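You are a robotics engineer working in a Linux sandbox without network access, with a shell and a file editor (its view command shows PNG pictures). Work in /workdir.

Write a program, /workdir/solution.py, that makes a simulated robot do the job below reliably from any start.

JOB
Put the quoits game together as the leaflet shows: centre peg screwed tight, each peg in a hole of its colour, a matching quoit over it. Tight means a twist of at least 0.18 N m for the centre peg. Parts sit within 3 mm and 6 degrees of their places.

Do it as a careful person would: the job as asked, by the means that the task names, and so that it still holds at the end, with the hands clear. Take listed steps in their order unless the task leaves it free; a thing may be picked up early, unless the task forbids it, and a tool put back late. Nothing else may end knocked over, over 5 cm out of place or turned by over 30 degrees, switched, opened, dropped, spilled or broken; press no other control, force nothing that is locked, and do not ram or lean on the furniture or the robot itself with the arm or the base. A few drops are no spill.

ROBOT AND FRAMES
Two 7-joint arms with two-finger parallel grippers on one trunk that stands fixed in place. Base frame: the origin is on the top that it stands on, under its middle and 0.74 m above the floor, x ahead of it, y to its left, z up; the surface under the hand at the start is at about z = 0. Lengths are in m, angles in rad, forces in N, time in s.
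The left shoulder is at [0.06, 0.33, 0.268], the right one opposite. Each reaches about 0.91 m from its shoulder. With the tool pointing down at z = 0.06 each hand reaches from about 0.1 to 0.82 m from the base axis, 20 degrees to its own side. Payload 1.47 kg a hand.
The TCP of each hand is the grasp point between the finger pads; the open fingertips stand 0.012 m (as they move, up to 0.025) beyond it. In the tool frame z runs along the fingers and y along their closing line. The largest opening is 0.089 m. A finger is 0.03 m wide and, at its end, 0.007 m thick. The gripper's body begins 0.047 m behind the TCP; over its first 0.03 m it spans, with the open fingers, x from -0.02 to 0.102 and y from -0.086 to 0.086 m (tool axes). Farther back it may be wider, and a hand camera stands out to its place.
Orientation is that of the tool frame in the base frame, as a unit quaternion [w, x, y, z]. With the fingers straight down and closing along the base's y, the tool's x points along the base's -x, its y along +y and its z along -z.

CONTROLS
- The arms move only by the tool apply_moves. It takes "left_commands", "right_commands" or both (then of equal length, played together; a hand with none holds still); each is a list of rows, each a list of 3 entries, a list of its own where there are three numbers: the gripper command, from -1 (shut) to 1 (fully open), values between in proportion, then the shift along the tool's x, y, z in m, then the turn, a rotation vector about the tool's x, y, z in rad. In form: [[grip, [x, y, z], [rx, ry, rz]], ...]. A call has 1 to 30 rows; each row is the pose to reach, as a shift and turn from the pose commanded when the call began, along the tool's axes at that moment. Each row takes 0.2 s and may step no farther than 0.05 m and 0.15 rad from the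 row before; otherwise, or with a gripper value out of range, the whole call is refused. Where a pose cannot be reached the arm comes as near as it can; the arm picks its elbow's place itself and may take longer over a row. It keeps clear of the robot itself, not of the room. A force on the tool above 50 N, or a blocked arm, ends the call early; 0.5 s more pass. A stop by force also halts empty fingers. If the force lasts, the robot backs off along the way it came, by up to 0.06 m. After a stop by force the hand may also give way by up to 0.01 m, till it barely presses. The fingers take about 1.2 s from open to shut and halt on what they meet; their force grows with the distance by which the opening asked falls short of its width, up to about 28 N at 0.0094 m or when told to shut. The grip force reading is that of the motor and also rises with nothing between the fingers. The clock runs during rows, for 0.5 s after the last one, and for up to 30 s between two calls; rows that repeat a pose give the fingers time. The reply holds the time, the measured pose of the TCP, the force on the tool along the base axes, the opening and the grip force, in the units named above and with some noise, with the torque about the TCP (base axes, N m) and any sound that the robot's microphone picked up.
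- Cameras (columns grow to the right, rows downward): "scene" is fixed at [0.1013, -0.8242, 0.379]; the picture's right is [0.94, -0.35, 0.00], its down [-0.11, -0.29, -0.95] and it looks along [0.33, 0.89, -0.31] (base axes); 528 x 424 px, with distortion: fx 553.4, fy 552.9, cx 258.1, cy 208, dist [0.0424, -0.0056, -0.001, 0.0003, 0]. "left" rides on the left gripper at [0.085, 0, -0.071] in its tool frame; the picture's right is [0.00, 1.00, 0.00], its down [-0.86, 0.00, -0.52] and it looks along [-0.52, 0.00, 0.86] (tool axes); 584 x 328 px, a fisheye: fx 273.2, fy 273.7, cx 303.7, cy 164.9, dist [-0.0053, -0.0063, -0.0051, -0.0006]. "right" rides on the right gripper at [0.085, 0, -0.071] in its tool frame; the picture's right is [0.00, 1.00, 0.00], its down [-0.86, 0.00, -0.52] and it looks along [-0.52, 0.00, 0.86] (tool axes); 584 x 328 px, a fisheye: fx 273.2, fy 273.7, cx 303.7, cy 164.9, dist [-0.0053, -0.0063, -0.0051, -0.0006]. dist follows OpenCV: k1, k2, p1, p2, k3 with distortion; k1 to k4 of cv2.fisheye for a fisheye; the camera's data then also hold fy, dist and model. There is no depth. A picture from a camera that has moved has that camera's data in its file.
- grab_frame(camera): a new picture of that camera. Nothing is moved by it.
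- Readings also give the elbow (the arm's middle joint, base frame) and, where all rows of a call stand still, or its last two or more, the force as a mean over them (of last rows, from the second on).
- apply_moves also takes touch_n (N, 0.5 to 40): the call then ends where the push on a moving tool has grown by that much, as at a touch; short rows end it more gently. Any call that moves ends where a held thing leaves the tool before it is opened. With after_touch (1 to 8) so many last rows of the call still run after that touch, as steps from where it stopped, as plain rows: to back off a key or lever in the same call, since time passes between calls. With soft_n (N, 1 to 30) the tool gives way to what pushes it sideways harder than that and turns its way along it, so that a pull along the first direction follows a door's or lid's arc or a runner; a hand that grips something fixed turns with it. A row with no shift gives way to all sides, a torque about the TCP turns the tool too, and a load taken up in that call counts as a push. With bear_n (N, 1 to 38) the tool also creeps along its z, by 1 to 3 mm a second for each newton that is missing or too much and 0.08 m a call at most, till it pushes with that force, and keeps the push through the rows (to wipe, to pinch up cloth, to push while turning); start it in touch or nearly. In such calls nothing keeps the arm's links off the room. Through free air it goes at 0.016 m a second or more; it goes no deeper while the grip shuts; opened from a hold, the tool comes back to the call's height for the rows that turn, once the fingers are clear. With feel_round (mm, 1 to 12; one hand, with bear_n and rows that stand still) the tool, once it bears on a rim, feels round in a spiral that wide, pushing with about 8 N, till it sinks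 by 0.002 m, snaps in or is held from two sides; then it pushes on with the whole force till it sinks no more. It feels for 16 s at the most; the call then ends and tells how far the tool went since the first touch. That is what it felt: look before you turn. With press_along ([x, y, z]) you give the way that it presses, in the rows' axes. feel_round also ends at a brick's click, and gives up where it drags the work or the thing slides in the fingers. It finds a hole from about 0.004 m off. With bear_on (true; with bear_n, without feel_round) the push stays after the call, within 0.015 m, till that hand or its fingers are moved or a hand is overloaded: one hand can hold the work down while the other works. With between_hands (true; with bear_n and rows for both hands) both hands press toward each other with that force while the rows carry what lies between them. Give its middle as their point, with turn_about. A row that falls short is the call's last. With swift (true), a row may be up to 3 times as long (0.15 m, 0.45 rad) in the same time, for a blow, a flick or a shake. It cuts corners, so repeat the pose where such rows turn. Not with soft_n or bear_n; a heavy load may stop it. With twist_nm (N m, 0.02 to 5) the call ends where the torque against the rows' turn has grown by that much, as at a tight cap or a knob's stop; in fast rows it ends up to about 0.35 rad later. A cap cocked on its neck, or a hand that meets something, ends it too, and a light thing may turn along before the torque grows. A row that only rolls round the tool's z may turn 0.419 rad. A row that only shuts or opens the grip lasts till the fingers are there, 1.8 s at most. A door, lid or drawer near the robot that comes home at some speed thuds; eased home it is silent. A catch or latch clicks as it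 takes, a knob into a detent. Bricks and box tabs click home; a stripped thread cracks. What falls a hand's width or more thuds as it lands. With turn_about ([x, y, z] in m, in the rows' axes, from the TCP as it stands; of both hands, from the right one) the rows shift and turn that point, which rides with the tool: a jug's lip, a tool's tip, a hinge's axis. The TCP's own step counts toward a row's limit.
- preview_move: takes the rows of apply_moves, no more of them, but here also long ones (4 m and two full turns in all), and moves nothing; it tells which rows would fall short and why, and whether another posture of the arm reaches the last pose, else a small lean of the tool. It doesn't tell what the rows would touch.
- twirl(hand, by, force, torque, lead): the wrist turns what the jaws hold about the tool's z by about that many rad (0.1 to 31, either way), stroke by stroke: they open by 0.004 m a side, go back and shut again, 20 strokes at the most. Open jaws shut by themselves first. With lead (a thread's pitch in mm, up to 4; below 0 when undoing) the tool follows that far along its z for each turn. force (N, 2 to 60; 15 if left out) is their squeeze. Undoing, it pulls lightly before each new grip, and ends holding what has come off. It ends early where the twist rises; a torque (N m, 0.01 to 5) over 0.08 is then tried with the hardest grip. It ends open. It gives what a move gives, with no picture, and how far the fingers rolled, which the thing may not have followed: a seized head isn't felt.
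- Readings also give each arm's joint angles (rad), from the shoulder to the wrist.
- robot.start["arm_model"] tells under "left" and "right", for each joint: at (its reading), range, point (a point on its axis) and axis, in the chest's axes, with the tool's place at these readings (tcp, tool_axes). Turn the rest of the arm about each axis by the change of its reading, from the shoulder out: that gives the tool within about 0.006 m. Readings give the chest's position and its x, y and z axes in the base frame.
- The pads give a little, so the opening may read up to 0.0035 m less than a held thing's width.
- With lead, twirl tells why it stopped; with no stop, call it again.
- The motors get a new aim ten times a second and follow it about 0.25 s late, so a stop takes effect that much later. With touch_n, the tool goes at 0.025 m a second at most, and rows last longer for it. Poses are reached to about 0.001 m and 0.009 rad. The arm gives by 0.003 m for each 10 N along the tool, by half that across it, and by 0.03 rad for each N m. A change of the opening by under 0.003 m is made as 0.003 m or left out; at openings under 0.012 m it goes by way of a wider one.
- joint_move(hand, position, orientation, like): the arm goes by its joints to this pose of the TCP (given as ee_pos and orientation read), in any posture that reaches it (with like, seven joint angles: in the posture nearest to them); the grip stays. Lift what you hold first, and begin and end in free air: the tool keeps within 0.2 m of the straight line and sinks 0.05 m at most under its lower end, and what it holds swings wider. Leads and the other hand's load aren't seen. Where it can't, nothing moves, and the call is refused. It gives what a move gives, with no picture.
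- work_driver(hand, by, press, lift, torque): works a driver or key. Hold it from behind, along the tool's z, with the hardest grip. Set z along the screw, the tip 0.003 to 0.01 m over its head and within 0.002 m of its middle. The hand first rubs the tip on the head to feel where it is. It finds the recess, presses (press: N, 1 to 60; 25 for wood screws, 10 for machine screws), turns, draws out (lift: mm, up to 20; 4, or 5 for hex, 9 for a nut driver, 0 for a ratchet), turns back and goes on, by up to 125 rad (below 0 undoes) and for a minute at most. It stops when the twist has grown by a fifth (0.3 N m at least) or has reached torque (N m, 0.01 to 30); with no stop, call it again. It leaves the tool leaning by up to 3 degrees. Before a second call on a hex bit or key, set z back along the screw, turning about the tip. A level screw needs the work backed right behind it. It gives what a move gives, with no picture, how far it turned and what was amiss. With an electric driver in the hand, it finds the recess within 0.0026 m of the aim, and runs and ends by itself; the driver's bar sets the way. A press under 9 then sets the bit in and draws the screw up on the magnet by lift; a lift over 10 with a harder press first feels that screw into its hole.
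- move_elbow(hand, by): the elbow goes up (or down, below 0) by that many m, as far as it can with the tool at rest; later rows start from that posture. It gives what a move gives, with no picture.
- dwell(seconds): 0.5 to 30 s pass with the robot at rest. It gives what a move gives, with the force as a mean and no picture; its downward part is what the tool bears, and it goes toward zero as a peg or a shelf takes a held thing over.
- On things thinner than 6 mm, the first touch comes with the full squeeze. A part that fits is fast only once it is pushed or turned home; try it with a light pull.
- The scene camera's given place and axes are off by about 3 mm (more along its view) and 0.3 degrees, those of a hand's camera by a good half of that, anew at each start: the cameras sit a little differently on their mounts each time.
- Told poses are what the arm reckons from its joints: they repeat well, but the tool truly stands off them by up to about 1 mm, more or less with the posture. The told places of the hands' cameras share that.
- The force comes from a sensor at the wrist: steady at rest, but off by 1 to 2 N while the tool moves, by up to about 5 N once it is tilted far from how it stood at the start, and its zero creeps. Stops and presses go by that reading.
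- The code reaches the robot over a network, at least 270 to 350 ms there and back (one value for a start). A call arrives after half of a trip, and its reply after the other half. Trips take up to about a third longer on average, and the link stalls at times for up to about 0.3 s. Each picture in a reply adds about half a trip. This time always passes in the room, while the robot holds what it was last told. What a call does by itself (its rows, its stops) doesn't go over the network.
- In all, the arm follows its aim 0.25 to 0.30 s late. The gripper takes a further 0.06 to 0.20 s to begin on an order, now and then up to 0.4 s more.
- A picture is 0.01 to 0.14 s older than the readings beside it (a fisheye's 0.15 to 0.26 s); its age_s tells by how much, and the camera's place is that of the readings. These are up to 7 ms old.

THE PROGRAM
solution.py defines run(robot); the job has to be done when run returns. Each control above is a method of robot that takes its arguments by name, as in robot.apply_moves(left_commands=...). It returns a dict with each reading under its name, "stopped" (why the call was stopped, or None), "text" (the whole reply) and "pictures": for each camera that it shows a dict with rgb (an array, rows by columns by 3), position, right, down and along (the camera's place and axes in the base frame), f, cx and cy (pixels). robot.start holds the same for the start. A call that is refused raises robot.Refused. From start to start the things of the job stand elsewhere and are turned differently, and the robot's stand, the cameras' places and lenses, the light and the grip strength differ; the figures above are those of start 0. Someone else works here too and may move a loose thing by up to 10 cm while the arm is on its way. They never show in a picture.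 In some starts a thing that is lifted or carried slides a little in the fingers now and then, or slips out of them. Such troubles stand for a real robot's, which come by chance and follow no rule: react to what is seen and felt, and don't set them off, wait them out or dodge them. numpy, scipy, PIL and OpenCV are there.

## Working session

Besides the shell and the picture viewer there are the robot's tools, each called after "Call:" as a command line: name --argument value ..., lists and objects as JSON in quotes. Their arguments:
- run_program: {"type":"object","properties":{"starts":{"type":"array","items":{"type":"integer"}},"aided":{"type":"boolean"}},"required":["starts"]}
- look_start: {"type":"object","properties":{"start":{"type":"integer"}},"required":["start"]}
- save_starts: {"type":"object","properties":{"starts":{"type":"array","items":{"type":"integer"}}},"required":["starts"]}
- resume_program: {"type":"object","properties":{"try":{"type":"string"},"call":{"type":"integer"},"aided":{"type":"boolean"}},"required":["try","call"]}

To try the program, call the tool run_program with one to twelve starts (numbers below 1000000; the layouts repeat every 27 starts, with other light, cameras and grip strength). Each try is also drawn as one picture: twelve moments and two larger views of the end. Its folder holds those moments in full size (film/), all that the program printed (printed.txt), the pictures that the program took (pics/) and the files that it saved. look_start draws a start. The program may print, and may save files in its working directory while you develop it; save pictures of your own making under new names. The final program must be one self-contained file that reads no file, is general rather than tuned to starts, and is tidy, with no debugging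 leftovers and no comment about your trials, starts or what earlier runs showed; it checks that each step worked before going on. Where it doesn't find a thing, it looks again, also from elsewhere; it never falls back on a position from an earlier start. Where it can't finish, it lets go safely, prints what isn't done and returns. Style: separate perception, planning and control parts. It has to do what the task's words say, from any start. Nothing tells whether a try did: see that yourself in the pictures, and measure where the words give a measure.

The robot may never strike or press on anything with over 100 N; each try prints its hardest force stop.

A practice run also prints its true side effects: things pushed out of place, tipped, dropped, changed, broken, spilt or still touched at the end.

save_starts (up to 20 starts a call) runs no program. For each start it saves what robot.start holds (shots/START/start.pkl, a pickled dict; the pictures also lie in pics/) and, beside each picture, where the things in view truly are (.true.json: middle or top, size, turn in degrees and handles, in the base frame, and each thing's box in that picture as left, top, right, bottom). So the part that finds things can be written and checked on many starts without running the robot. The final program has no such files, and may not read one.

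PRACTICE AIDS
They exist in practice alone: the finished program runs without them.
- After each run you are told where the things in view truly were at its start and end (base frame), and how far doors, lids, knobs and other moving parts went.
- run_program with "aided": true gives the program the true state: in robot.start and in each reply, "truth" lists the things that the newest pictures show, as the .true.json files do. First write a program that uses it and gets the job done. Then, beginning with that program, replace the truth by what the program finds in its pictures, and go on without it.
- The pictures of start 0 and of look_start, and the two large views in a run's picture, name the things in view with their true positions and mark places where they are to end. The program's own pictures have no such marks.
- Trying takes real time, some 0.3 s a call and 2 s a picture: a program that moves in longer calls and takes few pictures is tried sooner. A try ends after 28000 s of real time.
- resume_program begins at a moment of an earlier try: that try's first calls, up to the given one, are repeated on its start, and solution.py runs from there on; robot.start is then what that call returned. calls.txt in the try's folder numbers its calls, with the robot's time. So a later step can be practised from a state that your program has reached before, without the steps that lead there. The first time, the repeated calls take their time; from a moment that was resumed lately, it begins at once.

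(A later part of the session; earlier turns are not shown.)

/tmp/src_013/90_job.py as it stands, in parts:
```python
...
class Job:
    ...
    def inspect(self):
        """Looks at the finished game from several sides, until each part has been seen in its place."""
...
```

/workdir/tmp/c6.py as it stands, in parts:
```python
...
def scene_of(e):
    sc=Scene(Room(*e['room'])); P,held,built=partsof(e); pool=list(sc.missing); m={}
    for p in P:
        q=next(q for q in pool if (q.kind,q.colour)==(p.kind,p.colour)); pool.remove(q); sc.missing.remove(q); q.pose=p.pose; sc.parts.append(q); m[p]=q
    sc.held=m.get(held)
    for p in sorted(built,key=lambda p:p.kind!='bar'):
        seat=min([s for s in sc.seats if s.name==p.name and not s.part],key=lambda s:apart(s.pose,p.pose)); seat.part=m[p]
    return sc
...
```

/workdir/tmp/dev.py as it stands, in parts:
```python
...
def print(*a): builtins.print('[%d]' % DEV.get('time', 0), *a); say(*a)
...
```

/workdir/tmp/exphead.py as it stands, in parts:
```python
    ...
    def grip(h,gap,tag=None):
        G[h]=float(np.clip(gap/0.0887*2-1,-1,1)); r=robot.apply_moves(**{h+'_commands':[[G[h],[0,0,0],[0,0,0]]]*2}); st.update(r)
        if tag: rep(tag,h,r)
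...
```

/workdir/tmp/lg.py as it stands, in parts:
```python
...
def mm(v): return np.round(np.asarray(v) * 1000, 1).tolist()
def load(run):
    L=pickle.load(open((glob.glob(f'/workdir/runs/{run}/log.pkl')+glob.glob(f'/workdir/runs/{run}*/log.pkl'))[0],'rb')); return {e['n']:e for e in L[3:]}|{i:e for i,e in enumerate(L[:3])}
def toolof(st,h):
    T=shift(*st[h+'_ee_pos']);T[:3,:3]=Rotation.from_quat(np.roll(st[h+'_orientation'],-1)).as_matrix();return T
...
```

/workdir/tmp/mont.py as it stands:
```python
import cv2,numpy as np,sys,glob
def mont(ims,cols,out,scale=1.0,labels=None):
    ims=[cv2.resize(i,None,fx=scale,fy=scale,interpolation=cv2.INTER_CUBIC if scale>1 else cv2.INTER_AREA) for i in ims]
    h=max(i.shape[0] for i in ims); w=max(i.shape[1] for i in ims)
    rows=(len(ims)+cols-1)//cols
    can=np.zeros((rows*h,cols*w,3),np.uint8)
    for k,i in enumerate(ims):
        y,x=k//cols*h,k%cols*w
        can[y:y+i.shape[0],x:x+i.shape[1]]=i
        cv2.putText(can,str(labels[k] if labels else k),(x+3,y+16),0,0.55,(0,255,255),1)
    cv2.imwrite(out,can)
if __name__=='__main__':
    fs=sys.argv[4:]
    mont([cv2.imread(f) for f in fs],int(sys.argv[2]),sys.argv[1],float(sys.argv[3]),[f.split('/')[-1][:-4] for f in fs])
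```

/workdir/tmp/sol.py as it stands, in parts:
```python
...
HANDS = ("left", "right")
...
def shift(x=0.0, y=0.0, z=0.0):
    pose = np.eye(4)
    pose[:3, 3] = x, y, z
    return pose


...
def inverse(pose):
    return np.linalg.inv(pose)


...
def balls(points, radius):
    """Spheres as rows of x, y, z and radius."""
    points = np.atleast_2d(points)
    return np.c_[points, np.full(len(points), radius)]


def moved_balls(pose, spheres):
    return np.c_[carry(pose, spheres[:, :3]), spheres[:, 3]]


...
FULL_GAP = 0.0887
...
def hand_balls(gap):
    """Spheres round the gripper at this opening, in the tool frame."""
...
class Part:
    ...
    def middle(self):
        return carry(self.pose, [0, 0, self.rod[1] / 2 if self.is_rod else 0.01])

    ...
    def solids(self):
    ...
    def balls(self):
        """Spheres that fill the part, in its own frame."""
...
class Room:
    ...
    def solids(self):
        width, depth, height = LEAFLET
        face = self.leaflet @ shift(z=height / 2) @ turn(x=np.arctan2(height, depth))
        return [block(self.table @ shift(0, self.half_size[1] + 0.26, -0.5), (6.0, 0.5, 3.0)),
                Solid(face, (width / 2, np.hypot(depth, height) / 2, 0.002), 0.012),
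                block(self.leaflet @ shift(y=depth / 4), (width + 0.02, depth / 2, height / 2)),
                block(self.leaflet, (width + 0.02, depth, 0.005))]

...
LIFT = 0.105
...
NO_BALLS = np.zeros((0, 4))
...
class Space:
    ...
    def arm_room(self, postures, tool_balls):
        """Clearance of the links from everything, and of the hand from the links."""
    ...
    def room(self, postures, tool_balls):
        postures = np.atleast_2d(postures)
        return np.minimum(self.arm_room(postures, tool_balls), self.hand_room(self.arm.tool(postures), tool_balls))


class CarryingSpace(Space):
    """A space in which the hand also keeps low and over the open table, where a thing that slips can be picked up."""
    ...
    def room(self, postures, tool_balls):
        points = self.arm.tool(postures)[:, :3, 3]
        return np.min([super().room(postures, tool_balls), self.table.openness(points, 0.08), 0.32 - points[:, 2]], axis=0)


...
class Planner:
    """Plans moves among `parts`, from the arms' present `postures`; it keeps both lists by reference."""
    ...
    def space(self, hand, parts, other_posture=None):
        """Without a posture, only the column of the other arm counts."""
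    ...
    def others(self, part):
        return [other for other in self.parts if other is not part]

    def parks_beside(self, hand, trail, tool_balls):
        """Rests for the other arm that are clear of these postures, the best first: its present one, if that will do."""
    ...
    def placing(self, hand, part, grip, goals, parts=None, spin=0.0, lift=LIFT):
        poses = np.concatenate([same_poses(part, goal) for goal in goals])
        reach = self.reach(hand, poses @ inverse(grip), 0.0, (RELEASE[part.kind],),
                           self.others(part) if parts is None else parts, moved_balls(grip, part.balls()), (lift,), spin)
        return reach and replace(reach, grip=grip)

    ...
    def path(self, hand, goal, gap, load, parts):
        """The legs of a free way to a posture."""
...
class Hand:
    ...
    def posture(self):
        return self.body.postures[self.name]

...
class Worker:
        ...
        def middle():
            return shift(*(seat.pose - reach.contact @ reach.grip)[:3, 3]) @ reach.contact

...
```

```bash
cd /workdir; ls runs/019_start54; sed -n 175,195p runs/019_start54/calls.txt | cut -c1-420; head -5 runs/019_start54/diag.txt | cut -c1-400
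```

```text
calls.txt
diag.txt
film
film.png
log.pkl
pics
printed.txt
solution.py
175 393.0 s apply_moves
176 394.5 s joint_move
177 397.3 s joint_move
178 400.0 s joint_move
179 402.8 s joint_move
180 403.2 s grab_frame
181 405.6 s apply_moves
182 411.1 s apply_moves
183 413.1 s apply_moves
184 415.3 s apply_moves
185 417.4 s joint_move
186 419.1 s joint_move
187 421.1 s joint_move
188 424.1 s joint_move
189 429.2 s apply_moves
190 431.7 s apply_moves
191 433.4 s apply_moves
192 435.6 s apply_moves
193 436.1 s grab_frame
194 438.8 s apply_moves
195 440.0 s joint_move
[   8 p8 c9]   stock 9 missing []
[   8 p8 c9] survey: missing [] mounts {'left': ([0.9, 0.8, -0.8], [-1.2, 1.6, 0.8]), 'right': ([0.2, 0.0, 3.2], [-0.6, 0.5, 0.3])} 
      h[0.25  0.347] lb[0.347 0.041] ub[0.403 0.348] cp[0.263 0.089]L rp[0.242 0.372] rp[0.254 0.325] bp[0.265 0.275] bp[0.231 0.422] rq[ 0.456 -0.016] rq[ 0.173 -0.076] bq[ 0.43  -0.265] bq[ 0.229 -0.274]
[   8 p8 c9] site [ 0.525 -0.425] 75.0
[   8 p8 c9] TAKE lower bar right cost 0.6 at [0.347 0.041 0.01 ] tilt 0 q [ 0.9  0.   0.   2.3  0.   0.8 -0.7]
```

```bash
cd /workdir; cat src/10_arm.py; sed -n 1,200p src/20_parts.py
```

```text
# ---- The robot --------------------------------------------------------------

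FULL_GAP = 0.0887
TOOL_DOWN = np.diag([1.0, -1.0, -1.0, 1.0])
EYE = np.array([0.085, 0.0, -0.071])  # the hand camera, in the tool frame
GAZE = np.array([-0.36, 0.0, 0.93])  # a way in which it sees past the fingertips
JOINT_AXES = np.array([[0, 0, 1], [0, 1, 0]] * 3 + [[0, 0, 1]], float)
# Capsules round the right arm's links (the left arm is its mirror image), with all joints
# at zero and seen from the shoulder: number of joints before the link, two ends, radius.
LINK_CAPSULES = (
    (0, (0, 0, -0.245), (0, 0, -0.12), 0.056),
    (1, (0, 0, -0.08), (0, 0, -0.04), 0.054),
    (1, (0, -0.015, 0), (0, 0.03, 0), 0.057),
    (2, (0, 0.08, -0.005), (0, 0.08, 0.12), 0.054),
    (2, (0, 0.04, 0.115), (0, 0, 0.115), 0.054),
    (2, (0, 0, 0.155), (0, 0, 0.195), 0.05),
    (3, (0.02, 0.015, 0.235), (0.0525, 0.035, 0.293), 0.047),
    (3, (0.0525, 0, 0.293), (0.0525, -0.035, 0.293), 0.047),
    (4, (0.0525, -0.068, 0.293), (-0.025, -0.068, 0.385), 0.046),
    (4, (-0.025, -0.01, 0.385), (-0.025, 0, 0.49), 0.045),
    (5, (-0.025, -0.015, 0.525), (-0.025, -0.06, 0.58), 0.038),
    (5, (-0.025, -0.055, 0.615), (-0.025, -0.05, 0.64), 0.042),
    (6, (-0.025, 0.022, 0.6355), (-0.065, 0, 0.6355), 0.046),
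    (6, (-0.101, 0, 0.63), (-0.101, 0, 0.72), 0.046),
)


def tool_down(yaw, pitch=0.0):
    """Fingers down with the camera toward `yaw`, then tilted so that the camera's side rises."""
    return turn(z=yaw) @ TOOL_DOWN @ turn(y=pitch)


def finger_reach(gap):
    """How far the fingertips stand beyond the TCP; the linkage lengthens as it shuts."""
    return np.sqrt(0.055 ** 2 - (0.0355 - (FULL_GAP - gap) / 2) ** 2) - 0.030


def hand_balls(gap):
    """Spheres round the gripper at this opening, in the tool frame."""
    pad, tip = gap / 2, finger_reach(gap)
    knuckle = np.array([0, pad + 0.012, tip - 0.042])
    joint = np.array([0, pad + 0.046, tip - 0.068])
    finger = np.vstack([
        balls(lattice([-0.012, -0.004, 0.004, 0.012], [pad + 0.0035], [tip - 0.004]), 0.0045),
        balls(lattice([-0.01, 0, 0.01], [pad + 0.006], [tip - 0.016, tip - 0.03]), 0.007),
        balls([knuckle, (knuckle + [0, 0.02, -0.055]) / 2], 0.013),
        balls(np.linspace(knuckle, joint, 4)[1:], 0.01),
        balls((joint + [0, 0.04, -0.1]) / 2, 0.012)])
    return np.vstack([
        finger, finger * [1, -1, 1, 1],
        balls(lattice([0], [-0.034, 0, 0.034], [-0.069]), 0.024),
        balls(lattice([0], [-0.02, 0.02], [-0.1, -0.14]), 0.04),
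        balls([-0.04, 0, -0.1], 0.026),
        balls([0.055, 0, -0.11], 0.024),
        balls([0.093, 0, -0.083], 0.03)])


class Arm:
    """Kinematics and shape of one arm; all methods work on stacks of postures."""

    def __init__(self, start, hand):
        model = start["arm_model"][hand]
        chest = np.eye(4)
        chest[:3, :3], chest[:3, 3] = np.transpose(start["chest axes"]), start["chest position"]
        self.limits = np.array(model["range"])
        points, axes, undo = [], [], chest
        for point, axis, angle in zip(model["point"], model["axis"], model["at"]):
            axis = unit(np.array(axis))
            points.append(carry(undo, point))
            axes.append(undo[:3, :3] @ axis)
            undo = undo @ shift(*point) @ turn(*(-angle * axis)) @ inverse(shift(*point))
        tool = shift(*model["tcp"])
        tool[:3, :3] = Rotation.from_matrix(np.transpose(model["tool_axes"])).as_matrix()
        self.points, self.axes, self.rest_tool = np.array(points), np.array(axes), undo @ tool
        self.signs = np.sign(np.sum(self.axes * JOINT_AXES, axis=1))
        self.shoulder = np.r_[self.points[0, :2], self.points[1, 2]]
        in_plane = np.array([1.0, 0.0, 1.0])
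        self.upper_arm = (self.points[3] - self.shoulder) * in_plane
        self.forearm = (self.points[5] - self.points[3]) * in_plane
        self.wrist_to_tcp = (self.rest_tool[:3, 3] - self.points[5]) * in_plane
        self.cross = np.array([np.cross(np.eye(3), axis) for axis in self.axes])
        links, spheres, mirror = [], [], [1, -np.sign(self.shoulder[1]), 1]
        for link, a, b, radius in LINK_CAPSULES:
            count = int(np.linalg.norm(np.subtract(a, b)) / 0.045) + 2
            links += [link] * count
            spheres.append(balls(np.linspace(a, b, count) * mirror + self.shoulder, radius))
        self.ball_link, self.link_balls = np.array(links), np.vstack(spheres)

    def frames(self, postures):
        """Motion of the base and of each link away from the zero posture."""
        angles = np.atleast_2d(postures)[..., None, None]
        steps = np.zeros((len(angles), 7, 4, 4))
        steps[..., :3, :3] = np.eye(3) + np.sin(angles) * self.cross + (1 - np.cos(angles)) * (self.cross @ self.cross)
        steps[..., :3, 3] = self.points - (steps[..., :3, :3] @ self.points[..., None])[..., 0]
        steps[..., 3, 3] = 1
        frames = np.tile(np.eye(4), (len(angles), 8, 1, 1))
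        for joint in range(7):
            frames[:, joint + 1] = frames[:, joint] @ steps[:, joint]
        return frames

    def tool(self, postures):
        return self.frames(postures)[:, 7] @ self.rest_tool

    def spheres(self, postures, tool_balls):
        """Centres and radii of the links' spheres, followed by those that ride on the tool."""
        frames = self.frames(postures)
        links, tool = frames[:, self.ball_link], frames[:, 7] @ self.rest_tool
        on_links = (links[..., :3, :3] @ self.link_balls[:, :3, None])[..., 0] + links[..., :3, 3]
        on_tool = tool_balls[:, :3] @ tool[:, :3, :3].transpose(0, 2, 1) + tool[:, None, :3, 3]
        return np.concatenate([on_links, on_tool], axis=1), np.r_[self.link_balls[:, 3], tool_balls[:, 3]]

    def follow(self, postures, targets, rounds=12):
        """Postures at the target poses with the least joint motion, and what is still missing."""
        postures = np.array(np.atleast_2d(postures), float)
        for _ in range(rounds):
            frames = self.frames(postures)
            tool = frames[:, 7] @ self.rest_tool
            error = np.hstack([targets[..., :3, 3] - tool[:, :3, 3],
                               0.3 * rotvec(targets[..., :3, :3] @ tool[:, :3, :3].transpose(0, 2, 1))])
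            if np.abs(error).max() < 2e-4:
                break
            axes = (frames[:, :7, :3, :3] @ self.axes[..., None])[..., 0]
            points = (frames[:, :7, :3, :3] @ self.points[..., None])[..., 0] + frames[:, :7, :3, 3]
            jacobian = np.concatenate([np.cross(axes, tool[:, None, :3, 3] - points), 0.3 * axes], axis=2)
            normal = jacobian.transpose(0, 2, 1) @ jacobian + 1e-4 * np.eye(6)
            step = (jacobian @ np.linalg.solve(normal, error[..., None]))[..., 0]
            postures += step * np.minimum(1, 0.25 / (np.abs(step).max(axis=1, keepdims=True) + 1e-9))
        return postures, np.linalg.norm(error, axis=1)

    def _reach_wrist(self, poses, twist, roll):
        """Joints 1, 2 and 4 for given joints 3 and 7, and by how much the wrist's axes then fail to meet."""
        axes = poses[..., :3, :3] @ self.rest_tool[:3, :3].T
        cos, sin = np.cos(roll)[..., None], np.sin(roll)[..., None]
        x6, y6 = axes[..., 0] * cos - axes[..., 1] * sin, axes[..., 0] * sin + axes[..., 1] * cos
        wrist = poses[..., :3, 3] - self.shoulder - x6 * self.wrist_to_tcp[0] - axes[..., 2] * self.wrist_to_tcp[2]
        (ux, _, uz), (fx, _, fz) = self.upper_arm, self.forearm
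        upper, fore = np.hypot(ux, uz), np.hypot(fx, fz)
        bend = (np.sum(wrist ** 2, axis=-1) - upper ** 2 - fore ** 2) / (2 * upper * fore)
        q4 = np.arccos(np.clip(bend, -1, 1)) + np.arctan2(ux, uz) - np.arctan2(fx, fz)
        out, high = ux + fx * np.cos(q4) + fz * np.sin(q4), uz - fx * np.sin(q4) + fz * np.cos(q4)
        span = np.hypot(out * np.cos(twist), high)
        polar = np.arccos(np.clip(wrist[..., 2] / span, -1, 1))
        q2 = polar - np.arctan2(out * np.cos(twist), high)
        q1 = np.arctan2(wrist[..., 1], wrist[..., 0]) - np.arctan2(out * np.sin(twist), span * np.sin(polar))
        x, y, z = np.sin(q4) * np.cos(twist), np.sin(q4) * np.sin(twist), np.cos(q4)
        x, z = x * np.cos(q2) + z * np.sin(q2), z * np.cos(q2) - x * np.sin(q2)
        z5 = np.stack([x * np.cos(q1) - y * np.sin(q1), x * np.sin(q1) + y * np.cos(q1), z], axis=-1)
        return q1, q2, q4, np.sum(z5 * y6, axis=-1)

    def postures(self, poses, twists=(0.0,)):
        """Elbow-up postures that reach the poses, and for each the index of its pose."""
        poses, twists, rolls = np.asarray(poses), np.asarray(twists), np.linspace(-np.pi, np.pi, 37)
        miss = self._reach_wrist(poses[:, None, None], twists[None, :, None], rolls[None, None, :])[3]
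        index, which, cell = np.nonzero(miss[..., :-1] * miss[..., 1:] < 0)
        if not len(index):
            return np.zeros((0, 7)), index
        before, after = miss[index, which, cell], miss[index, which, cell + 1]
        roll = rolls[cell] + (rolls[1] - rolls[0]) * before / (before - after)
        q1, q2, q4, _ = self._reach_wrist(poses[index], twists[which], roll)
        found = np.c_[wrap(q1), q2, twists[which], q4, 0 * q1, 0 * q1, roll]
        rest = (self.frames(found * self.signs)[:, 4, :3, :3].transpose(0, 2, 1) @ poses[index, :3, :3]
                @ self.rest_tool[:3, :3].T @ Rotation.from_euler("z", -roll[:, None]).as_matrix())
        found[:, 4], found[:, 5] = np.arctan2(-rest[:, 0, 1], rest[:, 1, 1]), np.arctan2(-rest[:, 2, 0], rest[:, 2, 2])
        found *= self.signs
        near = np.linalg.norm(self.tool(found)[:, :3, 3] - poses[index, :3, 3], axis=1) < 0.01
        good = near & self.within_limits(found)
        return found[good], index[good]

    def within_limits(self, postures, margin=0.1):
        return np.all((postures > self.limits[:, 0] + margin) & (postures < self.limits[:, 1] - margin), axis=-1)
# ---- The game ---------------------------------------------------------------
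# A bar's, a quoit's and the holder's frame lies in the middle of its underside, x along
# its length. A peg's frame lies in its lower end, z toward its head.

BAR = (0.270, 0.045, 0.020)
HOLE_OFFSET, DISC_RADIUS = 0.108, 0.0188
STUD_TOP, STUD_HOLE_RADIUS = 0.032, 0.0045
NOTCH_PLAY = 0.03  # how far the crossed bars can turn against each other
HOLDER, HOLDER_HOLES = (0.200, 0.050, 0.022), (-0.075, -0.025, 0.025, 0.075)
LEAFLET = (0.420, 0.193, 0.265)
QUOIT_RADIUS, QUOIT_TUBE, ROPE_RADIUS = 0.0357, 0.007, 0.0067
QUOIT_GIVE = 0.0043  # the share by which a quoit flattens for each newton of grip
PEG_LENGTH, PEG_RADIUS, TENON_LENGTH, TENON_RADIUS = 0.096, 0.009, 0.015, 0.006
CENTRE_LENGTH, CENTRE_RADIUS, COLLAR_LENGTH, COLLAR_RADIUS = 0.117, 0.013, 0.018, 0.015
PEG_FOOT = HOLDER[2] - TENON_LENGTH


@dataclass
class Solid:
    """A box, or a cylinder about its z, with rounded edges."""
    pose: np.ndarray
    half: tuple
    rounding: float = 0.0
    cylinder: bool = False

    def distance(self, points):
        local = np.abs((points - self.pose[:3, 3]) @ self.pose[:3, :3])
        if self.cylinder:
            local[..., 0], local[..., 1] = np.hypot(local[..., 0], local[..., 1]), 0
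        beyond = np.maximum(local - self.half, 0)
        return np.sqrt(np.einsum("...i,...i", beyond, beyond)) - self.rounding


def block(pose, size):
    return Solid(pose @ shift(z=size[2] / 2), tuple(np.divide(size, 2)))


def post(pose, radius, length):
    return Solid(pose @ shift(z=length / 2), (radius, radius, length / 2), cylinder=True)


@dataclass(eq=False)
class Part:
    kind: str  # "bar", "quoit", "peg", "centre peg" or "holder"
    colour: str
    pose: np.ndarray = field(repr=False)

    @property
    def name(self):
        if self.kind == "bar":
            return "lower bar" if self.colour == "red" else "upper bar"
        return f"{self.colour} {self.kind}" if self.kind in ("quoit", "peg") else self.kind

    @property
    def is_rod(self):
        return self.kind in ("peg", "centre peg")

    @property
    def lying(self):
        return self.is_rod and lean(self.pose) > 0.8

    @property
    def rod(self):
        """Radius and length of a peg."""
        return (PEG_RADIUS, PEG_LENGTH) if self.kind == "peg" else (CENTRE_RADIUS, CENTRE_LENGTH)

    @property
    def middle(self):
        return carry(self.pose, [0, 0, self.rod[1] / 2 if self.is_rod else 0.01])

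    def at(self, pose):
        return Part(self.kind, self.colour, pose)

    def solids(self):
        if self.kind == "bar":
            stud = [post(self.pose, 0.004, STUD_TOP)] if self.colour == "red" else []
            return [block(self.pose, BAR)] + stud
        if self.kind == "holder":
            return [block(self.pose, HOLDER)]
        if self.kind == "quoit":
            return [Solid(self.pose @ shift(z=QUOIT_TUBE), (QUOIT_RADIUS, QUOIT_RADIUS, 0), QUOIT_TUBE, True)]
        return [post(self.pose, *self.rod)]

    def balls(self):
        """Spheres that fill the part, in its own frame."""
        if self.kind == "bar":
            return balls(lattice(np.linspace(-0.126, 0.126, 11), [-0.013, 0.013], [0.01]), 0.01)
        if self.kind == "holder":
            return balls(lattice(np.linspace(-0.09, 0.09, 9), [-0.015, 0.015], [0.011]), 0.011)
        if self.kind == "quoit":
            return balls(circle(QUOIT_RADIUS, QUOIT_TUBE, 24), QUOIT_TUBE)
        radius, length = self.rod
        return balls(lattice([0], [0], np.linspace(radius, length - radius, 9)), radius)

    def placed_balls(self):
        return moved_balls(self.pose, self.balls())


def on_the_cross(part):
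    """Whether this is a quoit that lies on the bars, not on the table."""
    return part.kind == "quoit" and part.pose[2, 3] > 0.01


def lying_pose(part, x=0.0, y=0.0, yaw=0.0):
    """A peg on the table with its middle at x, y and its head toward `yaw`."""
    radius, length = part.rod
    sag = (COLLAR_RADIUS - CENTRE_RADIUS) / 0.09 if part.kind == "centre peg" else 0.0
    return flat_pose(x, y, yaw, radius + sag * length / 2) @ turn(y=np.pi / 2 + sag) @ shift(z=-length / 2)


def nearest_same(part, goal, pose):
    """The pose that looks like `goal` and takes the least turning from `pose`."""
    relative = inverse(goal) @ pose
    yaw = np.arctan2(relative[1, 0] - relative[0, 1], relative[0, 0] + relative[1, 1])
    return goal @ turn(z=yaw - wrap(yaw, np.pi) if part.kind == "bar" else yaw)


@dataclass(eq=False)
class Seat:
    """A place for a part: on a bar, with which it moves, or on the table."""
    name: str
    local: np.ndarray = field(repr=False)
    bar: Part = None
    part: Part = None
    refits: int = 0

    @property
    def pose(self):
        return self.local if self.bar is None else self.bar.pose @ self.local


def seats_of(lower, upper):
    """The seats of the game, in the leaflet's order."""
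    ends = [(bar, side) for bar in (lower, upper) for side in (1, -1)]
    return ([Seat("lower bar", np.eye(4), lower), Seat("upper bar", turn(z=np.pi / 2), lower),
             Seat("centre peg", shift(z=BAR[2]), lower)]
            + [Seat(f"{bar.colour} peg", shift(side * HOLE_OFFSET, 0, BAR[2] - TENON_LENGTH), bar) for bar, side in ends]
            + [Seat(f"{bar.colour} quoit", shift(side * HOLE_OFFSET, 0, BAR[2]), bar) for bar, side in ends])


def game_parts():
    """All parts of the game, in the order of the seats."""
    kinds = [("bar", "red"), ("bar", "blue"), ("centre peg", "yellow")]
    kinds += [(kind, colour) for kind in ("peg", "quoit") for colour in ("red", "red", "blue", "blue")]
    return [Part(kind, colour, shift(z=PEG_FOOT if kind == "peg" else 0.0)) for kind, colour in kinds]


def finished_game(site):
    """All parts of the game in their places, with the lower bar at this pose."""
    parts = game_parts()
    parts[0].pose = site
    for part, seat in zip(parts, seats_of(*parts[:2])):
        part.pose = seat.pose
    return parts


def mast_balls():
    return np.vstack([balls([0, 0, 0.02], 0.055), balls(lattice([-0.09, -0.05, 0, 0.05], [0], [0.09]), 0.035),
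                      balls(np.linspace([-0.015, 0, 0.1], [-0.19, 0, 1.0], 30), 0.025)])


def mast_solids():
    slope = -0.2
    return [post(shift(), 0.052, 0.045), post(shift(-0.02), 0.04, 0.09),
            block(shift(-0.0175, 0, 0.08), (0.19, 0.06, 0.035)),
            post(shift(-0.015, 0, 0.1) @ turn(y=slope), 0.022, 0.45),
            post(shift(-0.015, 0, 0.1) @ turn(y=slope) @ shift(z=0.42), 0.03, 0.45),
            block(shift(-0.17, 0, 0.88), (0.24, 0.26, 0.25))]


def foot_solids(arm):
    """An arm's flange and its cable plugs."""
    x, y, _ = arm.shoulder
    return [post(shift(x, y), 0.065, 0.012), block(shift(x - 0.07, y), (0.06, 0.05, 0.06))]


@dataclass
class Room:
    """The table, whose frame has its y toward the wall, and the leaflet, which faces away from its y."""
    table: np.ndarray
    half_size: np.ndarray
    leaflet: np.ndarray

    def solids(self):
        width, depth, height = LEAFLET
        face = self.leaflet @ shift(z=height / 2) @ turn(x=np.arctan2(height, depth))
        return [block(self.table @ shift(0, self.half_size[1] + 0.26, -0.5), (6.0, 0.5, 3.0)),
                Solid(face, (width / 2, np.hypot(depth, height) / 2, 0.002), 0.012),
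                block(self.leaflet @ shift(y=depth / 4), (width + 0.02, depth / 2, height / 2)),
                block(self.leaflet, (width + 0.02, depth, 0.005))]

    def inset(self, points):
        """How far points lie inside the table's edge."""
        local = carry(inverse(self.table), points)[..., :2]
        return np.min(self.half_size - np.abs(local), axis=-1)

    def openness(self, points, inset=0.02):
        """How far points lie off the leaflet and within an inset from the table's edge, seen from above."""
        local = np.abs(carry(inverse(self.leaflet), points))[..., :2]
        return np.minimum(self.inset(points) - inset, np.max(local - np.divide(LEAFLET[:2], 2), axis=-1))
```

```bash
cd /workdir; ls runs/019_start54/film; cat runs/019_start54/printed.txt | cut -c1-300; cat > tmp/r54.py <<'EOF'
from lg import *
from c6 import scene_of
L=load('019_start54'); e=L[35]
st=e['st']; print({k:v for k,v in st.items() if 'joint' in k or 'ee_pos' in k})
e2=L[36]; print({k:v for k,v in e2['st'].items() if 'joint' in k or 'ee_pos' in k})
print(e['room'])
EOF
cd tmp; cat c6.py | head -30; python3 r54.py
```

```text
00_0s.png
01_47s.png
02_88s.png
03_118s.png
04_174s.png
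05_219s.png
06_306s.png
07_380s.png
08_531s.png
09_659s.png
10_861s.png
11_922s.png
[419] Trouble: the right arm was stopped (right hand): the force on the tool passed its limit at 50 N (the readings are from after the stop); the commanded pose is now the measured one
[803] Trouble: the blue quoit does not sit right
[857] Trouble: the blue quoit does not sit right
[916] JUDGE 1.4 3.6 0.0 1.0 twist 0.28
[922] The quoits game is put together.
from lg import *
def scene_of(e):
    sc=Scene(Room(*e['room'])); P,held,built=partsof(e); pool=list(sc.missing); m={}
    for p in P:
        q=next(q for q in pool if (q.kind,q.colour)==(p.kind,p.colour)); pool.remove(q); sc.missing.remove(q); q.pose=p.pose; sc.parts.append(q); m[p]=q
    sc.held=m.get(held)
    for p in sorted(built,key=lambda p:p.kind!='bar'):
        seat=min([s for s in sc.seats if s.name==p.name and not s.part],key=lambda s:apart(s.pose,p.pose)); seat.part=m[p]
    return sc
def terr(e,part):
    T = [t for t in e['truth'] if t['name'].endswith(part.name if part.kind != 'holder' else 'holder')]
    if not T: return '?'
    t = min(T, key=lambda t: np.linalg.norm(part.middle - t['centre']))
    mid = part.middle if part.is_rod else carry(part.pose, [0, 0, {'quoit': .007, 'holder': .011}.get(part.kind, .016 if part.colour == 'red' else .01)])
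    s = str(mm(mid - t['centre'])).replace(' ', '')
    if part.kind in ('bar', 'holder'): s += 'y%.1f' % wrap(np.degrees(heading(part.pose)) - t['yaw'], 180)
    if t['tilt'] or lean(part.pose) > .01: s += 't%d/%.1f' % (t['tilt'], np.degrees(lean(part.pose)))
    return s
def short(p): return ''.join(w[0] for w in p.name.split())
if __name__=='__main__':
  L=load('012')
  for n in (12,13,14,15,16,23,24,35,36,37,38,39,40,44,45,46,48,49,56,57,58,60,61,62,64,65,163,168,169):
    e=L[n]; v=viewof(e); sc=scene_of(e); t=time.time()
    seen=sc.track(v); print(n,'%.1fs'%(time.time()-t),' '.join(short(p)+terr(e,p) for p in seen))
    if sc.held and sc.held.kind=='bar':
        tool=toolof(e['st'],e['camera']); s,f=find_in_hand(v,sc.held,tool); ok=sc.measure_seat(v,sc.seats[1])
        print('     held %.2f'%s,terr(e,f),'seat',ok,terr(e,sc.lower),'offset',mm((f.pose-sc.seats[1].pose)[:3,3]))
    for seat in sc.seats[2:]:
        if seat.part and in_plain_view(v,seat.part):
            ok=sc.measure_seat(v,seat); s,f=sc.find_seated(v,seat); print('     seated',seat.name,ok,'%.2f'%s,mm((f.pose-seat.pose)[:2,3]),terr(e,f))
{'left_ee_pos': [-0.4662, 0.5181, 0.6658], 'left_joint angles': [-2.66, 0.208, -0.201, 0.74, 0.068, 1.508, -0.021], 'right_ee_pos': [0.2544, 0.3238, 0.1887], 'right_joint angles': [1.271, 0.853, 0.026, 0.899, -0.023, 1.389, 0.066]}
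{'left_ee_pos': [-0.133, 0.8551, 0.6654], 'left_joint angles': [-1.958, 0.204, 0.049, 0.742, -0.016, 1.503, 0.009], 'right_ee_pos': [0.3751, -0.1503, 0.182], 'right_joint angles': [0.469, -0.307, 0.047, 2.492, 0.016, 0.953, -0.016]}
(array([[-0.   ,  1.   ,  0.   ,  0.344],
       [-1.   , -0.   ,  0.   ,  0.018],
       [ 0.   ,  0.   ,  1.   ,  0.   ],
       [ 0.   ,  0.   ,  0.   ,  1.   ]]), array([0.68 , 0.408]), array([[ 0.0299955 ,  0.99955003,  0.        ,  0.641     ],
       [-0.99955003,  0.0299955 ,  0.        ,  0.043     ],
       [ 0.        ,  0.        ,  1.        ,  0.        ],
       [ 0.        ,  0.        ,  0.        ,  1.        ]]))
```

```bash
cd /workdir/tmp; cat > r54.py <<'EOF'
from lg import *
from c6 import scene_of
L=load('019_start54'); e=L[35]
st=e['st']; sc=scene_of(e)
post={h:np.array(st[h+'_joint angles']) for h in HANDS}
pl=Planner(arms,sc.room,sc.parts,post)
peg=min([p for p in sc.parts if p.name=='red peg'],key=lambda p:np.linalg.norm(p.middle[:2]-[.254,.325]))
tool=toolof(st,'right'); grip=inverse(shift(z=-LIFT)@tool)@peg.pose
print('grip',grip[:3,3])
peg.pose=tool@grip
seats=[s for s in sc.seats if s.name=='red peg']
reach=pl.placing('right',peg,grip,[s.pose for s in seats])
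print(reach.posture.round(2), reach.contact[:3,3])
parks=pl.parks_beside('right',reach.trail,reach.tool_balls); print('park',parks[0].round(2),post['left'])
load_=moved_balls(grip,peg.balls())
for seed in range(3):
  pl.random=np.random.default_rng(seed)
  legs=pl.path('right',reach.posture,0.0177,load_,pl.others(peg))
  free=pl.space('right',pl.others(peg),post['left']); tb=np.vstack([hand_balls(.0177),load_])
  a=post['right']
  for b in legs:
    P=np.linspace(a,b,30); print(arms['right'].tool(b)[0,:3,3].round(3),b.round(2),'room',mm(free.room(P,tb).min()),'arm',mm(free.arm_room(P,tb).min())); a=b
  print()
print(CarryingSpace(free,sc.room).room(np.array([post['right'],reach.posture]),tb))
EOF
python3 r54.py; cd ..; python3 -c "
from PIL import Image
im=Image.open('runs/019_start54/film/07_380s.png'); print(im.size)"
```

```text
grip [ 0.00041405 -0.0012276   0.07669709]
[ 0.02  0.13  0.    2.01 -0.    1.    0.03] [ 0.555356   -0.32274792  0.0817    ]
park [-1.92  0.2   0.    0.75  0.    1.5   0.  ] [-2.66   0.208 -0.201  0.74   0.068  1.508 -0.021]
[ 0.495 -0.035  0.235] [ 0.63  0.48  0.01  1.35 -0.09  1.64  0.04] room 35.0 arm 40.0
[ 0.401 -0.378  0.277] [-0.01  0.1   0.    1.8  -0.16  1.89  0.01] room 40.0 arm 40.0
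[ 0.555 -0.323  0.187] [ 0.02  0.13  0.    2.01 -0.    1.    0.03] room 40.0 arm 40.0

[ 0.416 -0.176  0.279] [0.31 0.04 0.03 1.82 0.11 1.69 0.1 ] room 35.0 arm 40.0
[ 0.555 -0.323  0.187] [ 0.02  0.13  0.    2.01 -0.    1.    0.03] room 40.0 arm 40.0

[ 0.388 -0.178  0.238] [ 0.58  0.04  0.04  1.98 -0.27  1.64  0.46] room 35.0 arm 40.0
[ 0.555 -0.323  0.187] [ 0.02  0.13  0.    2.01 -0.    1.    0.03] room 40.0 arm 40.0

[0.0349998 0.04     ]
(640, 400)
```

View /workdir/runs/019_start54/film/07_380s.png

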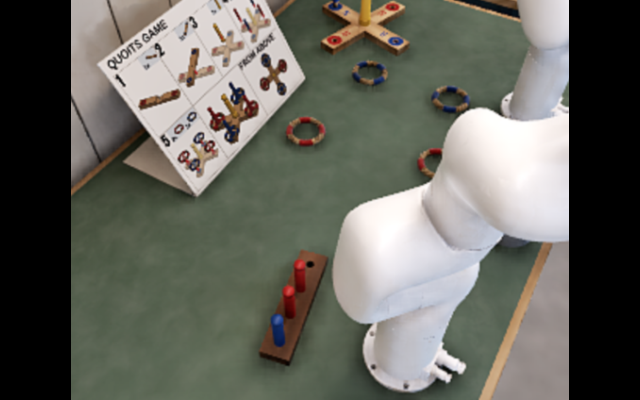

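```bash
cd /workdir; cat > solution.py <<'EOF'
def run(robot):
    for k, v in robot.start.items():
        if k not in ("pictures", "arm_model", "truth", "text"):
            print(k, v)
    for c in ("scene", "right", "left"):
        robot.grab_frame(camera=c)
EOF
```

```text
(no output)
```

Call:
resume_program --try "019_start54" --call 186 --aided true

```text
start 54: the program ran to its end; ended at 421 s after 3 calls; force stops 1, the hardest at 50 N; side effects: quoit peg red is still touched; picture: runs/020_start54/film.png
truly, at the start (base frame, m): lower bar middle [0.346, 0.04, 0.016], turned -93.0 degrees; upper bar middle [0.403, 0.347, 0.01], turned 69.0 degrees; blue peg middle [0.232, 0.422, 0.055], turned -77.0 degrees; blue quoit middle [0.226, -0.275, 0.007], turned -162.0 degrees; red peg middle [0.243, 0.373, 0.055], turned -77.0 degrees; red quoit middle [0.17, -0.075, 0.007], turned -144.0 degrees; red peg middle [0.254, 0.325, 0.055], turned -77.0 degrees; red quoit middle [0.455, -0.017, 0.007], turned -57.0 degrees; blue peg middle [0.265, 0.276, 0.055], turned -77.0 degrees; blue quoit middle [0.428, -0.267, 0.007], turned -28.0 degrees; centre peg middle [0.265, 0.09, 0.014], turned 81.0 degrees; leaflet middle [0.643, 0.04, 0.133], turned -89.0 degrees; peg holder middle [0.248, 0.349, 0.011], turned -77.0 degrees
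truly, at the end (base frame, m): lower bar middle [0.527, -0.425, 0.016], turned -106.0 degrees; upper bar middle [0.527, -0.425, 0.01], turned -16.0 degrees; blue peg middle [0.232, 0.422, 0.055], turned -77.0 degrees; blue quoit middle [0.226, -0.275, 0.007], turned -162.0 degrees; red peg middle [0.243, 0.373, 0.055], turned -77.0 degrees; red quoit middle [0.17, -0.075, 0.007], turned -144.0 degrees; red peg middle [0.718, -0.141, 0.379], turned -129.0 degrees; red quoit middle [0.455, -0.017, 0.007], turned -57.0 degrees; blue peg middle [0.632, -0.455, 0.053], turned -178.0 degrees; blue quoit middle [0.428, -0.267, 0.007], turned -28.0 degrees; centre peg middle [0.527, -0.425, 0.079], turned -39.0 degrees; leaflet middle [0.643, 0.04, 0.133], turned -89.0 degrees
stopped stopped (right hand): the force on the tool passed its limit at 50 N (the readings are from after the stop); the commanded pose is now the measured one
time_s 419.1
left_ee_pos [-0.4666, 0.5184, 0.6659]
left_orientation [-0.334, 0.16, 0.927, 0.058]
left_wrist_force [0.5, 1.0, 1.0]
left_moment [-0.12, 0.03, 0.07]
left_finger_gap 0.0887
left_grip_force 0.1
left_joint angles [-2.66, 0.211, -0.202, 0.733, 0.07, 1.51, -0.023]
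left_elbow [-0.0442, 0.3719, 0.544]
right_ee_pos [0.7091, -0.1478, 0.4003]
right_orientation [-0.017, 0.976, 0.133, 0.174]
right_wrist_force [-8.0, -1.8, -3.4]
right_moment [0.12, -0.71, -0.01]
right_finger_gap 0.0177
right_grip_force 20.1
right_joint angles [0.258, 0.483, 0.035, 1.014, -0.035, 1.295, 0.017]
right_elbow [0.236, -0.282, 0.503]
chest position [0.0, -0.0003, 0.2681]
chest axes [[1.0, -0.0003, 0.0005], [0.0003, 1.0, 0.0001], [-0.0005, -0.0001, 1.0]]
stops so far 1, the hardest at 50 N
stopped (right hand) the force on the tool passed its limit at 50 N (the readings are from after the stop); the commanded pose is now the measured one
```

```bash
cd /workdir/tmp; cat >> r54.py <<'EOF'
q=np.array([0.258, 0.483, 0.035, 1.014, -0.035, 1.295, 0.017])
print('at stop',free.room(q,tb),free.arm_room(q[None],tb),arms['right'].tool(q)[0].round(3))
print(sc.room.solids()[0])
import inspect,sol
print(inspect.getsource(sol.find_room))
EOF
python3 r54.py | tail -75; ls ../runs/020_start54/pics
```

```text
grip [ 0.00041405 -0.0012276   0.07669709]
[ 0.02  0.13  0.    2.01 -0.    1.    0.03] [ 0.555356   -0.32274792  0.0817    ]
park [-1.92  0.2   0.    0.75  0.    1.5   0.  ] [-2.66   0.208 -0.201  0.74   0.068  1.508 -0.021]
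[ 0.495 -0.035  0.235] [ 0.63  0.48  0.01  1.35 -0.09  1.64  0.04] room 35.0 arm 40.0
[ 0.401 -0.378  0.277] [-0.01  0.1   0.    1.8  -0.16  1.89  0.01] room 40.0 arm 40.0
[ 0.555 -0.323  0.187] [ 0.02  0.13  0.    2.01 -0.    1.    0.03] room 40.0 arm 40.0

[ 0.416 -0.176  0.279] [0.31 0.04 0.03 1.82 0.11 1.69 0.1 ] room 35.0 arm 40.0
[ 0.555 -0.323  0.187] [ 0.02  0.13  0.    2.01 -0.    1.    0.03] room 40.0 arm 40.0

[ 0.388 -0.178  0.238] [ 0.58  0.04  0.04  1.98 -0.27  1.64  0.46] room 35.0 arm 40.0
[ 0.555 -0.323  0.187] [ 0.02  0.13  0.    2.01 -0.    1.    0.03] room 40.0 arm 40.0

[0.0349998 0.04     ]
at stop [-0.03] [0.04] [[ 0.904  0.267  0.334  0.709]
 [ 0.255 -0.964  0.08  -0.148]
 [ 0.343  0.013 -0.939  0.4  ]
 [ 0.     0.     0.     1.   ]]
Solid(pose=array([[-0.   ,  1.   ,  0.   ,  1.012],
       [-1.   , -0.   ,  0.   ,  0.018],
       [ 0.   ,  0.   ,  1.   ,  1.   ],
       [ 0.   ,  0.   ,  0.   ,  1.   ]]), half=(3.0, 0.25, 1.5), rounding=0.0, cylinder=False)
def find_room(colour_map):
    """The leaflet stands with its back to the wall, along one of the table's sides."""
    table, half_size = find_table(colour_map)
    best = (0.0, None)
    for quarter in range(4):
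        frame, half = table @ turn(z=quarter * np.pi / 2), np.roll(half_size, quarter)
        places = lattice(np.arange(0.15 - half[0], half[0] - 0.15, 0.02), half[1] - np.arange(0.06, 0.24, 0.012), [0])
        poses = frame @ flat_poses(places, np.radians([-8, -4, 0, 4, 8]))
        if len(poses):
            leaflet = poses[np.argmax(leaflet_likeness(colour_map.views, poses))]
            steps = np.arange(-3, 4)
            poses = leaflet @ flat_poses(lattice(0.005 * steps, 0.003 * steps, [0]), 0.015 * steps)
            scores = leaflet_likeness(colour_map.views, poses)
            if scores.max() > best[0]:
                best = (scores.max(), Room(frame, half, poses[np.argmax(scores)]))
    if best[0] < 0.15:
        raise Trouble("the leaflet is not in view")
    return best[1]

223_scene.json
223_scene.png
224_right.json
224_right.png
225_left.json
225_left.png
```

Call:
resume_program --try "019_start54" --call 185 --aided true

```text
start 54: the program ran to its end; ended at 419 s after 3 calls; force stops 0; side effects: quoit peg red is still touched; picture: runs/021_start54/film.png
truly, at the start (base frame, m): lower bar middle [0.346, 0.04, 0.016], turned -93.0 degrees; upper bar middle [0.403, 0.347, 0.01], turned 69.0 degrees; blue peg middle [0.232, 0.422, 0.055], turned -77.0 degrees; blue quoit middle [0.226, -0.275, 0.007], turned -162.0 degrees; red peg middle [0.243, 0.373, 0.055], turned -77.0 degrees; red quoit middle [0.17, -0.075, 0.007], turned -144.0 degrees; red peg middle [0.254, 0.325, 0.055], turned -77.0 degrees; red quoit middle [0.455, -0.017, 0.007], turned -57.0 degrees; blue peg middle [0.265, 0.276, 0.055], turned -77.0 degrees; blue quoit middle [0.428, -0.267, 0.007], turned -28.0 degrees; centre peg middle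 [0.265, 0.09, 0.014], turned 81.0 degrees; leaflet middle [0.643, 0.04, 0.133], turned -89.0 degrees; peg holder middle [0.248, 0.349, 0.011], turned -77.0 degrees
truly, at the end (base frame, m): lower bar middle [0.527, -0.425, 0.016], turned -106.0 degrees; upper bar middle [0.527, -0.425, 0.01], turned -16.0 degrees; blue peg middle [0.232, 0.422, 0.055], turned -77.0 degrees; blue quoit middle [0.226, -0.275, 0.007], turned -162.0 degrees; red peg middle [0.243, 0.373, 0.055], turned -77.0 degrees; red quoit middle [0.17, -0.075, 0.007], turned -144.0 degrees; red peg middle [0.607, 0.092, 0.286], turned -112.0 degrees; red quoit middle [0.455, -0.017, 0.007], turned -57.0 degrees; blue peg middle [0.632, -0.455, 0.053], turned -178.0 degrees; blue quoit middle [0.428, -0.267, 0.007], turned -28.0 degrees; centre peg middle [0.527, -0.425, 0.079], turned -39.0 degrees; leaflet middle [0.643, 0.04, 0.133], turned -89.0 degrees
stopped None
time_s 417.4
left_ee_pos [-0.4661, 0.5183, 0.6656]
left_orientation [-0.333, 0.16, 0.927, 0.058]
left_wrist_force [0.2, 0.4, 0.2]
left_moment [-0.07, 0.02, 0.04]
left_finger_gap 0.0887
left_grip_force 0.1
left_joint angles [-2.66, 0.208, -0.201, 0.74, 0.068, 1.508, -0.021]
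left_elbow [-0.0432, 0.3719, 0.544]
right_ee_pos [0.6034, 0.087, 0.3152]
right_orientation [-0.031, 0.949, 0.304, 0.081]
right_wrist_force [-0.1, -0.1, 0.0]
right_moment [0.0, -0.01, -0.01]
right_finger_gap 0.0177
right_grip_force 20.1
right_joint angles [0.641, 0.691, 0.023, 0.859, -0.01, 1.419, 0.038]
right_elbow [0.241, -0.193, 0.461]
chest position [0.0001, -0.0003, 0.2681]
chest axes [[1.0, -0.0002, 0.0], [0.0002, 1.0, 0.0], [0.0, 0.0, 1.0]]
```

View /workdir/runs/020_start54/pics/224_right.png

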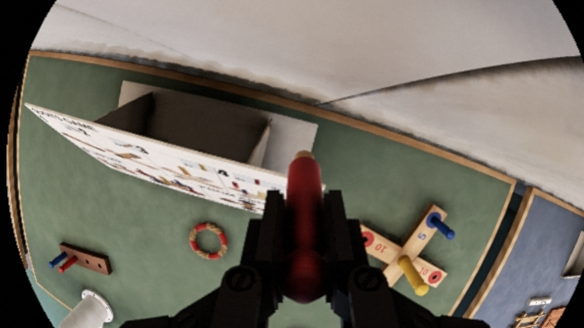

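```bash
cd /workdir/tmp; cat > r54b.py <<'EOF'
exec(open('r54.py').read().split("load_=")[0])
print([p.round(2).tolist() for p in parks[:9:3]])
for park in parks[:9:3]:
    free=pl.space('left',sc.parts,post['right']); tb=hand_balls(FULL_GAP)
    print(free.room(np.array([post['left'],park]),tb))
    t=time.time()
    try: print(np.round(pl.path('left',park,FULL_GAP,NO_BALLS,sc.parts),2))
    except NoWay as e: print(e)
    print(time.time()-t)
print(np.abs(pl.parks['left']-post['left']).sum(1).min())
EOF
python3 r54b.py; grep -h "REFUSED\|JM off" ../runs/019_*/diag.txt | cut -c1-200 | head -20
```

```text
grip [ 0.00041405 -0.0012276   0.07669709]
[ 0.02  0.13  0.    2.01 -0.    1.    0.03] [ 0.555356   -0.32274792  0.0817    ]
park [-1.92  0.2   0.    0.75  0.    1.5   0.  ] [-2.66   0.208 -0.201  0.74   0.068  1.508 -0.021]
[[-1.92, 0.2, 0.0, 0.75, 0.0, 1.5, 0.0], [-1.58, 0.2, 0.0, 0.75, 0.0, 1.5, 0.0], [-2.45, 0.2, 0.0, 0.75, 0.0, 1.5, 0.0]]
[ 0.00738204 -0.04076941]
the left arm finds no free way
0.0017938613891601562
[ 0.00738204 -0.0365063 ]
the left arm finds no free way
0.0017189979553222656
[ 0.00738204 -0.00887428]
the left arm finds no free way
0.0016713142395019531
0.35100000000000015
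[ 378 p36 c186]    JM off [ 0.34 -0.01 -0.34  0.01 -0.01 -0.    0.01] [ 0.05 -0.04  0.05  2.2   0.    0.99  0.26]
[ 632 p62 c306]    REFUSED joint_move it found no way there; nothing moved
[ 748 p74 c361]    REFUSED joint_move it found no way there; nothing moved
[  84 p11 c30]    JM off [ 0.31 -0.   -0.32  0.01  0.01 -0.   -0.  ] [-0.64  0.03  0.    1.22  0.    1.37  0.28]
[ 160 p18 c64]    REFUSED joint_move it found no way there; nothing moved
[ 160 p18 c64]    REFUSED joint_move it found no way there; nothing moved
[ 166 p18 c66]    REFUSED joint_move it found no way there; nothing moved
[ 723 p71 c347]    REFUSED joint_move it found no way there; nothing moved
[  92 p12 c37]    JM off [-0.49  0.    0.49 -0.   -0.01  0.01  0.01] [0.13 0.01 0.06 2.21 0.03 1.3  0.08]
[ 724 p69 c334]    JM off [-0.16  0.15 -0.49  0.01  0.52  0.02 -0.19] [ 1.   -0.94 -0.67  0.59 -0.12  2.04  2.72]
[ 752 p70 c346]    REFUSED joint_move it found no way there; nothing moved
```

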